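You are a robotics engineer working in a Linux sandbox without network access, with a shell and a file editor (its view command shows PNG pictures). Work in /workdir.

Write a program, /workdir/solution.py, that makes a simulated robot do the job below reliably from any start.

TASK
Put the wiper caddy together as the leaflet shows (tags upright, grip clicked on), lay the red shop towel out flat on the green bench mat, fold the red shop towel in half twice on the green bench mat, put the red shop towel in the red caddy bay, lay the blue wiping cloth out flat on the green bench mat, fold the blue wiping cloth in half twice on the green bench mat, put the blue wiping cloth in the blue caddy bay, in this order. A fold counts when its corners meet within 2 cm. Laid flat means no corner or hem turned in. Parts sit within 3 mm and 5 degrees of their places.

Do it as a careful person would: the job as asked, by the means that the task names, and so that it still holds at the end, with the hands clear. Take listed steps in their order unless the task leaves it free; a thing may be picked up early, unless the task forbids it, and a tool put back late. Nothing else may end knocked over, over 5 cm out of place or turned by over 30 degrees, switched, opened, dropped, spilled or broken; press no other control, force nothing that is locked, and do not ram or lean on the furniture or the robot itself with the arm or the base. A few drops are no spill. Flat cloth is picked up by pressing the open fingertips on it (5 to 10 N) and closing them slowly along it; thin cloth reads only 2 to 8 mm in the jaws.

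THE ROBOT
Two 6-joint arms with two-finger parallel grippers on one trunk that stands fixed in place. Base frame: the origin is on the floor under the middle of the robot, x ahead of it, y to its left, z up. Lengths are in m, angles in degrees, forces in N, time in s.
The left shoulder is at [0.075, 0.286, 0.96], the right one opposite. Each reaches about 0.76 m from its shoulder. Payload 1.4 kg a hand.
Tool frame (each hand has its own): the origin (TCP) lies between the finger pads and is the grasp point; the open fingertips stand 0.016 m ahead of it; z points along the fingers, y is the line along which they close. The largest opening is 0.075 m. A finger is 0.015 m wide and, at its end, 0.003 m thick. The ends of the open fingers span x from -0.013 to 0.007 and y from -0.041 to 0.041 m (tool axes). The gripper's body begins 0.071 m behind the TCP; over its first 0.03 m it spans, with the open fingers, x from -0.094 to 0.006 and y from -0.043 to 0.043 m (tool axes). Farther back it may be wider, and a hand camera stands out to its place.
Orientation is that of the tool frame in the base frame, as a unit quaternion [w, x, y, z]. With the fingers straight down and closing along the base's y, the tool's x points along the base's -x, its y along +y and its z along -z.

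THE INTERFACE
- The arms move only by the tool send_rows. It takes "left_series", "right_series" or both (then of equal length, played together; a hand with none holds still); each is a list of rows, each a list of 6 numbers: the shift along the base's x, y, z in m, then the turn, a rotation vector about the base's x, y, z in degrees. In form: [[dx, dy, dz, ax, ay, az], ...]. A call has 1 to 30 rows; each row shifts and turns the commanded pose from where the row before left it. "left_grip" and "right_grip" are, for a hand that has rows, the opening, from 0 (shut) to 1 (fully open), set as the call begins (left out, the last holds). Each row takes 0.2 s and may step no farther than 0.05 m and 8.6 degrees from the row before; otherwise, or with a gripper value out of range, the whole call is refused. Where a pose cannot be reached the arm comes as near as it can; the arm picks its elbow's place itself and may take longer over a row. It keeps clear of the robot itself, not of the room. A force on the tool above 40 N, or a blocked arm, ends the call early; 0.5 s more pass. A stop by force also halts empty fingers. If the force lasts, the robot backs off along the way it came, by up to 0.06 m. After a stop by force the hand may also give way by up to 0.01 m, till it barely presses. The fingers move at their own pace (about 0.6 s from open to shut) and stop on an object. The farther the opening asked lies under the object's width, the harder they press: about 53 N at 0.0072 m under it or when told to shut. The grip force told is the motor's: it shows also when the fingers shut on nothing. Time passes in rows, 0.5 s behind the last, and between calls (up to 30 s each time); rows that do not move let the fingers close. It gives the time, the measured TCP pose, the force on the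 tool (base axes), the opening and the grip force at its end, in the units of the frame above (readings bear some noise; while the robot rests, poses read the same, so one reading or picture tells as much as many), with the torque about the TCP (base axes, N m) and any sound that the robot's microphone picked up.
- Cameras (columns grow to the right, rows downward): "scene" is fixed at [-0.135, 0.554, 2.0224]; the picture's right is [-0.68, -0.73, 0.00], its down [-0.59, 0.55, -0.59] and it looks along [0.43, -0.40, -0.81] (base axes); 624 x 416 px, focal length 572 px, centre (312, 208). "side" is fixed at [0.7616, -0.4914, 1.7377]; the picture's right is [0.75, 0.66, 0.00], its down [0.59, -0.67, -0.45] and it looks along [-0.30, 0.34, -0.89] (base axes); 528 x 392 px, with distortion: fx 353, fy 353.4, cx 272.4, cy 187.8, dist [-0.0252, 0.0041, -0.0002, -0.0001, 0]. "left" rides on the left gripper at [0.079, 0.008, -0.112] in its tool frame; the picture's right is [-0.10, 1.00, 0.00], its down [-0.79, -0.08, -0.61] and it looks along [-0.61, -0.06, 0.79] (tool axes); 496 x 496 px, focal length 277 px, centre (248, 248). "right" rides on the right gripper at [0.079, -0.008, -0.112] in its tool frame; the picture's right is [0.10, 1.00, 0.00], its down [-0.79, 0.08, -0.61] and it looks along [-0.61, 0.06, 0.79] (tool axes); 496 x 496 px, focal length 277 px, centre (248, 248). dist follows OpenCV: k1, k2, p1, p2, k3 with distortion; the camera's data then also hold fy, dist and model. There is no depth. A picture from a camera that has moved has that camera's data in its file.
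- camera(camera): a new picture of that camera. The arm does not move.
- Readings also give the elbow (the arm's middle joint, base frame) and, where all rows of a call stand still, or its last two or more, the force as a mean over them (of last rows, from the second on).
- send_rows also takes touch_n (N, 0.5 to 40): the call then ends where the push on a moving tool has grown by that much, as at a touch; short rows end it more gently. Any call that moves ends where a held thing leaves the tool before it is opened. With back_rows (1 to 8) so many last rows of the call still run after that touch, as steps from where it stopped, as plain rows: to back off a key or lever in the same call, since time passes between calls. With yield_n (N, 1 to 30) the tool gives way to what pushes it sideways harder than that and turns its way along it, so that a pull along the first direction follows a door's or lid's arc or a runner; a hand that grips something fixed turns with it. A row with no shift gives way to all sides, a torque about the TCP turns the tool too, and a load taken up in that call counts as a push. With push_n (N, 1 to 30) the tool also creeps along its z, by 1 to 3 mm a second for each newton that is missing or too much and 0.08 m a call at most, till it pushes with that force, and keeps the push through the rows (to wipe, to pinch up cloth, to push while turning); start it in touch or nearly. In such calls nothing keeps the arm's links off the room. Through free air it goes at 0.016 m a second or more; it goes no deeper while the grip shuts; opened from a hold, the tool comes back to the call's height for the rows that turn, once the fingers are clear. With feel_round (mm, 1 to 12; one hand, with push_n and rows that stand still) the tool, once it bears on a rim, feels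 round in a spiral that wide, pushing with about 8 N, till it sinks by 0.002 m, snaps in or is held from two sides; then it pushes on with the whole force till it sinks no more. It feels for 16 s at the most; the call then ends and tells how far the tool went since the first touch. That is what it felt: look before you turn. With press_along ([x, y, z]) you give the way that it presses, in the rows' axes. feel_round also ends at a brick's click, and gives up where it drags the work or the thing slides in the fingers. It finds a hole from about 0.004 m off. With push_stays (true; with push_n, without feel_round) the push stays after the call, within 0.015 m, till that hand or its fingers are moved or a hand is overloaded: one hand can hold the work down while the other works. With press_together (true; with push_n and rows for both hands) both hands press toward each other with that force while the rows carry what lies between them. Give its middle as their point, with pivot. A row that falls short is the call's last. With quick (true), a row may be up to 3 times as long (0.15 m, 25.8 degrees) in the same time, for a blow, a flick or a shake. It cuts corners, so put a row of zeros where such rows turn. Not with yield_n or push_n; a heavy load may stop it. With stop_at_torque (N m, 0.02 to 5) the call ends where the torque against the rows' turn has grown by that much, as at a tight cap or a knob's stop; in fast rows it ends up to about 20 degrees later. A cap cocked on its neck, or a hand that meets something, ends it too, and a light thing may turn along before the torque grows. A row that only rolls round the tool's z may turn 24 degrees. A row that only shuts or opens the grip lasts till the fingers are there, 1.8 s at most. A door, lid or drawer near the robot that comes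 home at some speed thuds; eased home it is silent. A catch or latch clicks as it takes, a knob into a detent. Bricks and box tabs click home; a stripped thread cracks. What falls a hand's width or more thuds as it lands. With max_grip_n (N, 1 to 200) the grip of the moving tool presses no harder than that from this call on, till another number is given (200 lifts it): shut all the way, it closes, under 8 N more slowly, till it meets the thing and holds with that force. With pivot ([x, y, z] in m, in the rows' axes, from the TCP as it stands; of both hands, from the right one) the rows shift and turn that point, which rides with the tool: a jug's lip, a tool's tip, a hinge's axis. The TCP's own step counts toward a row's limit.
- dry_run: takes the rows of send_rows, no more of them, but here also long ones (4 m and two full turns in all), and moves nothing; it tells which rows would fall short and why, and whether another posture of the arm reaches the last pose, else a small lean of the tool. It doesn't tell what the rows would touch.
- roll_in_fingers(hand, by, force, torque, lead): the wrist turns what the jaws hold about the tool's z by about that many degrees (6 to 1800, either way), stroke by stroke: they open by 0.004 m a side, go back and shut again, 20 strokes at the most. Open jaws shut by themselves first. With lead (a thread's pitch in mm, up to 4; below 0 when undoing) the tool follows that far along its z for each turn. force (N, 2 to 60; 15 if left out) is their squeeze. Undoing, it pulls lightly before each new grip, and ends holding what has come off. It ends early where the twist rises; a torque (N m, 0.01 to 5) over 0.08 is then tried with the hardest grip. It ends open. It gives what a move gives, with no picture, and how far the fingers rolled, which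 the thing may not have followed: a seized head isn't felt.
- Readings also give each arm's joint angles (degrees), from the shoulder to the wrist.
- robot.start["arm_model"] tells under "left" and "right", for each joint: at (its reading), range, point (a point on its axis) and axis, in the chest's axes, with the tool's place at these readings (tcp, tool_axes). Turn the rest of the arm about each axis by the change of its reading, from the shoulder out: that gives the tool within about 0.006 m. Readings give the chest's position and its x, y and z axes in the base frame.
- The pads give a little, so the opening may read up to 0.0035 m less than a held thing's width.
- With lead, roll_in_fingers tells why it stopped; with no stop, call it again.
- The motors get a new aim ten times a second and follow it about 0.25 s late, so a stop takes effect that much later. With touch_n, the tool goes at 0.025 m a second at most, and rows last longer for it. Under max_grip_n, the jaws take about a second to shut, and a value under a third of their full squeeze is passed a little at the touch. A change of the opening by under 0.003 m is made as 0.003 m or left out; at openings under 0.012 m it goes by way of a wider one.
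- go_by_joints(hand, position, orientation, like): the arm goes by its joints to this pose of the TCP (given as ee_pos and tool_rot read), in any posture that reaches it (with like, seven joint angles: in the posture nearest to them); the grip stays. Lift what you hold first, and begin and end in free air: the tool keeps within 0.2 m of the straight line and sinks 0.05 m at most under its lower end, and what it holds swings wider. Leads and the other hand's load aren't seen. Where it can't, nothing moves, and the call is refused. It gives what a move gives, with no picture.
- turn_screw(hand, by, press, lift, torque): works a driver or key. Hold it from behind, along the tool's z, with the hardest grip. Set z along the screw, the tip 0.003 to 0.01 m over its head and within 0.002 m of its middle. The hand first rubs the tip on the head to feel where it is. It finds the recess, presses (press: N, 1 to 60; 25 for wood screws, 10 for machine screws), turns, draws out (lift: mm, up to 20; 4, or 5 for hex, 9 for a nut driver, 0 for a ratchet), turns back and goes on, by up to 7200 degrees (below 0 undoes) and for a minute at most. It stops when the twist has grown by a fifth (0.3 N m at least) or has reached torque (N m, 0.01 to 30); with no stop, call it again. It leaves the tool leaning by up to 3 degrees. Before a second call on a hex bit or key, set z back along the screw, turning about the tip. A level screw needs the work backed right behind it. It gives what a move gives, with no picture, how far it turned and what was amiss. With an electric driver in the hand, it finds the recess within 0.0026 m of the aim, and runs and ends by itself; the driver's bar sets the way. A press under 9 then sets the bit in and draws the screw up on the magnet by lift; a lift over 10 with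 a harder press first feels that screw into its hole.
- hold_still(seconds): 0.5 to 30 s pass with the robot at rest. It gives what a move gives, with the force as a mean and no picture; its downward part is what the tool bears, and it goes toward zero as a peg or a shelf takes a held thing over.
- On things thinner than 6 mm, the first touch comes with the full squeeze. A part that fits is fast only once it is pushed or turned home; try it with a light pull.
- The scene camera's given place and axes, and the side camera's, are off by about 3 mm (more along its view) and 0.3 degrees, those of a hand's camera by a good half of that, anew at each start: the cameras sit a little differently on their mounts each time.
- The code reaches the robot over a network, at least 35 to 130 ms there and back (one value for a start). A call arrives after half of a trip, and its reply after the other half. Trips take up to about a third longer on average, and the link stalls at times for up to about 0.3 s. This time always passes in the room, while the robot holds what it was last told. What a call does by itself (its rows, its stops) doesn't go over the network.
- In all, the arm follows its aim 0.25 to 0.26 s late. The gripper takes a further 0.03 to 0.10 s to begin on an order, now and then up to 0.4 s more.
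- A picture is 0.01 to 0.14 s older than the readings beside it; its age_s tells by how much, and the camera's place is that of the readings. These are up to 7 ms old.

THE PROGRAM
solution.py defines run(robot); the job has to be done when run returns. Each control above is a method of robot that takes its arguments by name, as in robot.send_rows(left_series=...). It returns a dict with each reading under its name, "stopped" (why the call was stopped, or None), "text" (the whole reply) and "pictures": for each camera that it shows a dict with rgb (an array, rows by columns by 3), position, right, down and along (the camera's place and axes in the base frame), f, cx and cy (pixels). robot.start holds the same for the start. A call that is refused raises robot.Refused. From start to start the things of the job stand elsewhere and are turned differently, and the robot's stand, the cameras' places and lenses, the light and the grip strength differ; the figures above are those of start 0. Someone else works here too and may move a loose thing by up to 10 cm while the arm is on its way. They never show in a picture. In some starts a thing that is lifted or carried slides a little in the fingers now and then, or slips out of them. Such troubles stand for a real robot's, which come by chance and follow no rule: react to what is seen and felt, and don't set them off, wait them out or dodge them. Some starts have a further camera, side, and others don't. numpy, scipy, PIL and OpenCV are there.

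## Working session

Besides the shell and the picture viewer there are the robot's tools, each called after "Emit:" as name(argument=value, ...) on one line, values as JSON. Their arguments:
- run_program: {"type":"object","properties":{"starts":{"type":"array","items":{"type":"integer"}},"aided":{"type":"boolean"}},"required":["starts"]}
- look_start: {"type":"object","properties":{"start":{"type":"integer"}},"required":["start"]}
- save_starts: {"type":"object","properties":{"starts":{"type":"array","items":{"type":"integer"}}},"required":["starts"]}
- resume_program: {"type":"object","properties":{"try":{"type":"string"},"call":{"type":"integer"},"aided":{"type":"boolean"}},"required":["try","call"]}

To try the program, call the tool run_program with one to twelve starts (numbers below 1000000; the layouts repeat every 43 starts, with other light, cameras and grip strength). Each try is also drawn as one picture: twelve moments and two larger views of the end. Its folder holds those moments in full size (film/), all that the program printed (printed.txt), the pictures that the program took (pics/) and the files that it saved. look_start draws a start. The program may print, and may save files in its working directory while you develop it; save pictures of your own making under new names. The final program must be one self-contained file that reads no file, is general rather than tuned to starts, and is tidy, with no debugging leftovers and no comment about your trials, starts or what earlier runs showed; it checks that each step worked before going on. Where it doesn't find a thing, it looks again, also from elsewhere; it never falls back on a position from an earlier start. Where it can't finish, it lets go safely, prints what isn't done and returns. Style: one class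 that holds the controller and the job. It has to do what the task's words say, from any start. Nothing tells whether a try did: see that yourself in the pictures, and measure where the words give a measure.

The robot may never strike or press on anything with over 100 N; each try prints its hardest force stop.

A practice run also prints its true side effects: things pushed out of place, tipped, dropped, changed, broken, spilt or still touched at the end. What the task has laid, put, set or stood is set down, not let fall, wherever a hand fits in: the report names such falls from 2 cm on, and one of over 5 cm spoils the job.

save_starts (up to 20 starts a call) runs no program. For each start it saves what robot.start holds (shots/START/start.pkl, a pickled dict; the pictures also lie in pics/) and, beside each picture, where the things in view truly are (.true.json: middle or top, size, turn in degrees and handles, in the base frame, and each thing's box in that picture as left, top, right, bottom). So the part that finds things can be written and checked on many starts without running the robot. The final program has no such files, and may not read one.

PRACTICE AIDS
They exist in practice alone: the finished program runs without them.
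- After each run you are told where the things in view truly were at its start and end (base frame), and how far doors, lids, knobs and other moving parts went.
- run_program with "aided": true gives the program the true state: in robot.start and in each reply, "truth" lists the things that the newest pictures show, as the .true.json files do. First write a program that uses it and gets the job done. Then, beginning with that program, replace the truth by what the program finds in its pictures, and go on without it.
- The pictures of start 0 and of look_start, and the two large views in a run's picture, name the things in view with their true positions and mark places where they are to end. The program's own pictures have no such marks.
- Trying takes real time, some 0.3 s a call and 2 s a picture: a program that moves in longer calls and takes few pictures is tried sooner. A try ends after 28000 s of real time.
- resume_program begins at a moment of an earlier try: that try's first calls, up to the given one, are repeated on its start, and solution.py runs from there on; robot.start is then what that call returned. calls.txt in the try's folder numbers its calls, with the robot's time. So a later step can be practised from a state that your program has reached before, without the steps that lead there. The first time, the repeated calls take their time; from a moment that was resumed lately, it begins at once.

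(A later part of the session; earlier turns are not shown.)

```bash
cd /workdir; for d in runs/055_start*; do grep -E "^(TOP|ACT)" $d/dev.txt | awk -v s=${d##*start} '/^TOP/{t=$0; o=$5} /^ACT/{ if (o>=0.96) print s, t, "->", $2, $3; o=0}' | sed 's/TOP //; s/ red//; s/ blue//; s/, /,/g; s/ t=[0-9]*//'; done; cat dev/t43.py dev/sel.py
```

```text
258 109 0.0758 1.0 [[1,-1,-1,-1],[0,-3,-2,-1],[3,2,2,3]] -> fold1 
258 183 0.0729 0.97 [[6,1,-1,1],[11,0,24,2],[4,6,6,13]] -> S -1
258 193 0.0729 0.96 [[5,2,0,0],[5,-2,22,11],[7,8,3,10]] -> P -1
258 248 0.0760 0.99 [[4,-1,0,1],[-2,-4,-2,11],[8,4,4,6]] -> fold1 
259 132 0.0748 0.98 [[3,-2,-1,1],[0,1,-2,4],[5,4,7,3]] -> fold1 
259 341 0.0750 0.98 [[6,0,3,10],[5,-2,3,20],[5,4,12,10]] -> S 1
259 350 0.0759 0.98 [[2,-1,4,8],[1,0,8,3],[3,4,5,12]] -> C 1
260 148 0.0724 0.97 [[2,0,0,3],[7,8,2,8],[5,18,7,8]] -> S 1
260 157 0.0739 0.98 [[0,0,1,1],[2,8,2,-2],[4,10,6,4]] -> lay 1
260 182 0.0751 0.99 [[1,-1,1,4],[3,-2,4,1],[3,2,5,7]] -> fold1 
260 216 0.0731 0.97 [[0,1,2,2],[6,4,11,4],[3,6,5,4]] -> S -1
260 226 0.0753 0.99 [[0,1,1,3],[3,0,3,-1],[3,3,5,5]] -> fold1 
261 156 0.0745 0.98 [[1,5,1,7],[11,2,11,0],[4,11,4,11]] -> S -1
261 166 0.0758 1.0 [[0,4,0,5],[14,-3,-1,5],[3,14,8,3]] -> P 1
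261 176 0.0750 0.99 [[1,5,1,5],[16,1,4,1],[3,14,7,5]] -> C 1
261 216 0.0722 0.96 [[-2,7,1,6],[10,-2,17,14],[4,11,4,10]] -> C -1
261 270 0.0752 0.99 [[0,5,0,1],[7,-3,0,1],[3,10,4,4]] -> S 1
261 279 0.0750 0.99 [[0,4,-1,1],[6,1,-2,2],[4,6,4,2]] -> fold1 
261 368 0.0742 0.98 [[1,3,0,1],[6,2,2,3],[5,6,5,3]] -> fold1 
266 118 0.0756 0.99 [[1,0,-1,-1],[-1,-3,1,2],[5,2,3,4]] -> fold1 
266 291 0.0752 0.98 [[3,0,1,1],[-3,6,-2,3],[7,3,4,3]] -> fold1 
266 363 0.0758 1.0 [[3,0,-1,1],[1,3,2,2],[6,5,6,4]] -> fold1 
274 94 0.0743 0.97 [[2,0,-1,1],[1,-1,1,16],[10,5,3,7]] -> S 1
274 103 0.0757 1.0 [[2,0,0,0],[2,0,-1,-1],[5,5,2,5]] -> fold1 
274 265 0.0737 0.99 [[2,1,4,1],[7,11,12,-1],[4,8,5,8]] -> S -1
274 274 0.0748 0.99 [[1,1,8,0],[3,5,11,-1],[3,9,6,6]] -> C -1
274 292 0.0752 1.0 [[1,1,5,0],[0,7,6,-2],[4,4,6,5]] -> fold1 
275 79 0.0738 0.98 [[2,0,0,1],[3,1,1,15],[14,5,5,12]] -> S -1
275 87 0.0744 0.98 [[4,1,0,1],[1,-3,-1,15],[14,3,4,12]] -> S 1
275 94 0.0755 1.0 [[6,1,0,0],[-3,0,-1,10],[9,4,4,4]] -> S -1
275 102 0.0760 1.0 [[5,1,0,-1],[-3,-4,-3,10],[10,4,2,3]] -> lay 1
275 127 0.0753 1.0 [[0,0,-2,-1],[3,1,-4,-3],[2,6,3,5]] -> fold1 
275 197 0.0747 0.99 [[1,0,1,0],[1,0,1,3],[4,3,6,5]] -> fold1 
275 353 0.0748 0.98 [[4,0,0,-2],[4,-1,-3,16],[11,2,4,4]] -> S 1
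275 362 0.0759 1.0 [[2,-2,0,-2],[1,-3,-4,1],[4,2,2,3]] -> fold1 
276 150 0.0755 1.0 [[-1,0,0,3],[1,2,-1,1],[4,4,6,2]] -> fold1 
276 171 0.0739 0.98 [[0,-1,0,4],[10,1,0,2],[4,3,5,4]] -> fold1 
276 199 0.0751 0.99 [[0,0,0,2],[-2,2,-2,3],[5,3,6,4]] -> fold1 
276 219 0.0744 0.99 [[0,0,0,1],[5,-2,-2,4],[4,3,6,4]] -> fold1 
276 339 0.0751 1.0 [[-1,1,0,2],[2,6,1,3],[6,8,7,4]] -> fold1 
276 376 0.0741 1.0 [[0,0,-2,4],[-3,-4,13,6],[3,3,7,6]] -> S 1
276 385 0.0747 0.99 [[0,0,-1,2],[7,-2,1,3],[3,4,5,2]] -> fold1 
277 153 0.0740 0.97 [[0,3,0,0],[5,9,6,2],[6,9,2,5]] -> S -1
277 163 0.0751 1.0 [[0,0,-1,0],[-4,-1,1,6],[7,3,2,4]] -> fold1 
277 328 0.0742 0.99 [[1,-1,0,0],[1,0,-4,8],[3,2,8,9]] -> fold1 
279 167 0.0742 0.97 [[0,0,3,2],[1,1,3,10],[4,3,5,5]] -> fold1 
279 241 0.0752 0.99 [[1,0,9,0],[0,4,16,0],[4,15,7,2]] -> C -1
279 258 0.0755 1.0 [[0,1,7,1],[0,5,13,-2],[4,12,5,4]] -> S -1
279 266 0.0752 0.98 [[0,0,7,1],[1,-1,13,1],[4,11,3,4]] -> C -1
279 283 0.0749 0.99 [[-1,-1,7,1],[-3,2,14,1],[4,13,4,3]] -> S -1
279 291 0.0759 1.0 [[-1,1,6,2],[-2,0,7,1],[3,9,4,4]] -> fold1 
279 369 0.0729 0.96 [[3,1,3,2],[18,-7,6,12],[5,7,5,10]] -> P 1
279 377 0.0735 0.97 [[-2,-1,3,2],[-4,-7,5,10],[4,6,5,15]] -> S 1
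279 385 0.0737 0.97 [[-1,0,6,3],[-4,0,11,11],[5,9,9,11]] -> P -1
279 393 0.0743 0.99 [[-1,-1,5,2],[-3,-1,7,7],[3,7,6,9]] -> fold1 
283 152 0.0735 0.96 [[5,0,0,-1],[16,0,8,2],[8,6,5,5]] -> S -1
283 159 0.0754 1.0 [[5,-1,-1,-1],[7,-4,-1,3],[5,5,2,8]] -> fold1 
283 341 0.0740 0.98 [[1,-2,1,0],[3,6,0,2],[7,4,2,2]] -> fold1 
285 214 0.0741 0.98 [[0,14,0,0],[10,11,9,0],[10,14,4,4]] -> S -1
285 224 0.0757 1.0 [[1,6,0,0],[5,1,2,-1],[6,8,4,3]] -> fold1 
285 403 0.0749 0.99 [[-1,-1,0,4],[6,-5,-1,3],[6,3,5,7]] -> fold1 
from tops import *
import glob
for d in sorted(glob.glob('/workdir/runs/%s_start*'%sys.argv[1])):
    run=d.split('/')[-1]
    try: C=dict(allp(d+'/cloths.pkl'))
    except Exception: continue
    V=views(run,False); acts={}; last=''
    for l in open(d+'/dev.txt'):
        if l.startswith('ACT'): last=''.join(l.split()[1:3]).replace('lay','L')
        if l.startswith('TOP'): acts[int(l.split()[1])]=last
    o=[]
    for n,c in C.items():
        if c['area']<0.062 or NAME[c['colour']] not in V[n]['truth']: continue
        K=cloth_corners(c); T=true(V[n],NAME[c['colour']],'own_corners'); s=''
        for k in range(4):
            dg=unit(K[k]-K.mean(0)); t=T[length(T[:,:2]-K[k]).argmin()]; miss=K[k]@dg-(c['outline']@dg).max(); ins=(K[k]-t[:2])@dg
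            if ins-miss>0.003 or t[2]>0.009: s+=' %s%d/%dz%d'%(['FL','NL','NR','FR'][k],miss*1000,(ins-miss)*1000,t[2]*1000)
        o.append('%d%s%s'%(n,acts[n],s))
    print(run[-3:],' | '.join(o))
"""sel.py step cols run:start:n,n ... : chosen rectified surveys"""
from tops import *
ims=[]
for a in sys.argv[3:]:
    r,s,ns=a.split(':'); run='%s_start%s'%(r,s); V=views(run,False); C=dict(allp('/workdir/runs/%s/cloths.pkl'%run)); P=dict(allp('/workdir/runs/%s/plans.pkl'%run))
    want=[]
    for q in ns.split(','):
        lo,hi=(q.split('-')*2)[:2]; want+=[n for n in C if int(lo)<=n<=int(hi)]
    for n in want:
        c=C[n]; m=c['middle'] if c['area']<0.03 else np.zeros(2); h=0.1 if c['area']<0.03 else 0.18
        im,px=topview([V[k] for k in c['ns']],m-h,m+h-1e-6,float(sys.argv[1])*h/0.18); nm=NAME[c['colour']]; im=np.clip(im*1.2,0,255).astype(np.uint8)
        if nm in V[n]['truth']:
            for p in true(V[n],nm,'own_corners'): cv2.circle(im,px(p),2,(0,255,255) if p[2]>0.0045 else (0,0,0),-1)
        for h,pose in P.get(n,{}).items(): cv2.line(im,px(carried(pose,[0,0.016,0.016])),px(carried(pose,[0,-0.016,0.016])),(0,255,0),1)
        ims.append(label(im,'%s/%d %.2f'%(s,n,V[n]['truth'].get(nm,{}).get('lies_open',0))))
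cv2.imwrite('/workdir/v/a.png',montage(ims,int(sys.argv[2])))
```

```bash
cd /workdir/dev; python3 t43.py 055 | cut -c1-900; python3 sel.py 0.0012 5 055:275:87,102 055:261:166,176,279 055:279:167,241,283,291,393 055:260:157 055:259:132,341,350 055:274:274 055:285:214,224 055:258:248 055:283:159,341
```

```text
258 65S1 NR21/39z3 | 90L1 FR-8/2z15 | 100S-1 | 109S1 | 173L-1 | 183S1 FL13/10z3 | 193S-1 | 200P-1 | 210L1 FL0/5z3 | 218S-1 | 227S1 | 248S-1 FR6/0z13
259 106L-1 FL10/7z3 FR7/-1z10 | 132S-1 | 341S-1 NR6/-4z12 | 350S1 NR5/-4z13 FR8/4z3 | 369S-1 NR2/-3z10
260 77S1 FL5/11z3 NL5/22z3 | 85S-1 NL7/-9z9 | 111S1 FL8/9z3 NL17/3z7 | 119S-1 | 127P1 | 148S-1 | 157S1 | 172L1 | 182S-1 | 194lost | 207L-1 NR5/7z3 | 216S1 | 226S-1
261 156S1 NL7/11z3 FR9/4z3 | 166S-1 NL11/11z3 | 176P1 NL11/10z3 | 188C1 NL8/10z3 | 198C-1 | 208S1 | 216S-1 NL8/8z3 FR5/3z3 | 236S1 | 244S-1 | 270S-1 NL6/4z3 | 279S1 | 341L-1 NL7/7z3 | 349S1 NL9/8z3 | 358C-1 | 368S1
266 93S1 NL26/21z3 | 109L1 | 118S-1 | 291S1 | 363S1 | 424L-1
274 85S1 | 94S-1 | 103S1 | 231S-1 NL0/12z15 NR0/17z14 | 265S1 | 274S-1 | 283C-1 NR0/4z0 | 292S1
275 71L-1 FL3/15z4 | 79S1 FL1/7z3 | 87S-1 FL1/7z3 | 94S1 | 102S-1 | 117L1 | 127S-1 | 188L-1 | 197S1 | 353S-1 FR2/0z14 | 362S1 FR0/-1z10
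276 141L-1 FL6/0z11 | 150S1 FL3/0z10 | 161miss FL5/-1z9 | 171P-1 FL2/-1z9 | 180miss FL4/0z9 | 189P1 FL6/-1z9 | 199P-1 FL2/-1z10 | 210miss FL4/0z9 | 219P-1 FL0/-1z10 | 339S1 FL1/0z11 | 351lost FL6/0z11 | 366L1 | 376S-1 FL5/0z9 | 385S1
277 153S1 NL7/-5z13 | 163S-1 | 318L1 NR0/-5z13 | 328S-1 NR0/-3z9
279 159S1 FL-4/0z10 NR8/-4z15 | 167S-1 NR5/-3z13 | 241S1 NR14/-3z20 | 258S1 NR11/-3z18 | 266S-1 NR10/-2z19 | 283S1 NR11/-2z19 | 291S-1 NR8/-4z16 | 361S1 FL13/34z3 NR10/-3z15 | 369S-1 FL11/3z3 NR4/2z16 | 377P1 FL0/0z9 NR3/1z16 | 385S1 FL1/0z9 NR8/-4z15 | 393P-1 FL1/0z9 NR8/-3z15 | 444L-1
283 96S1 FL8/41z9 | 103S-1 FL12/23z12 | 128S-1 FL19/14z10 NL6/18z4 | 152S1 FL9/8z5 | 159S-1 FL6/6z3 | 341S1 FR0/-1z9
285 139S-1 FL0/3z16 NL7/13z10 | 170S1 FL5/2z11 NL16/-4z12 | 178S-1 FL2/3z14 NL11/2z11 | 186P-1 FL0/3z14 NL15/2z11 | 214S1 FL1/1z12 NL16/-5z12 NR7/-7z12 | 224S-1 FL2/1z12 NR2/-5z9 | 356S1 NL3/11z3 | 364S-1 NL-6/15z5 | 377L1 | 387C-1 | 395S1 | 403S-1
```

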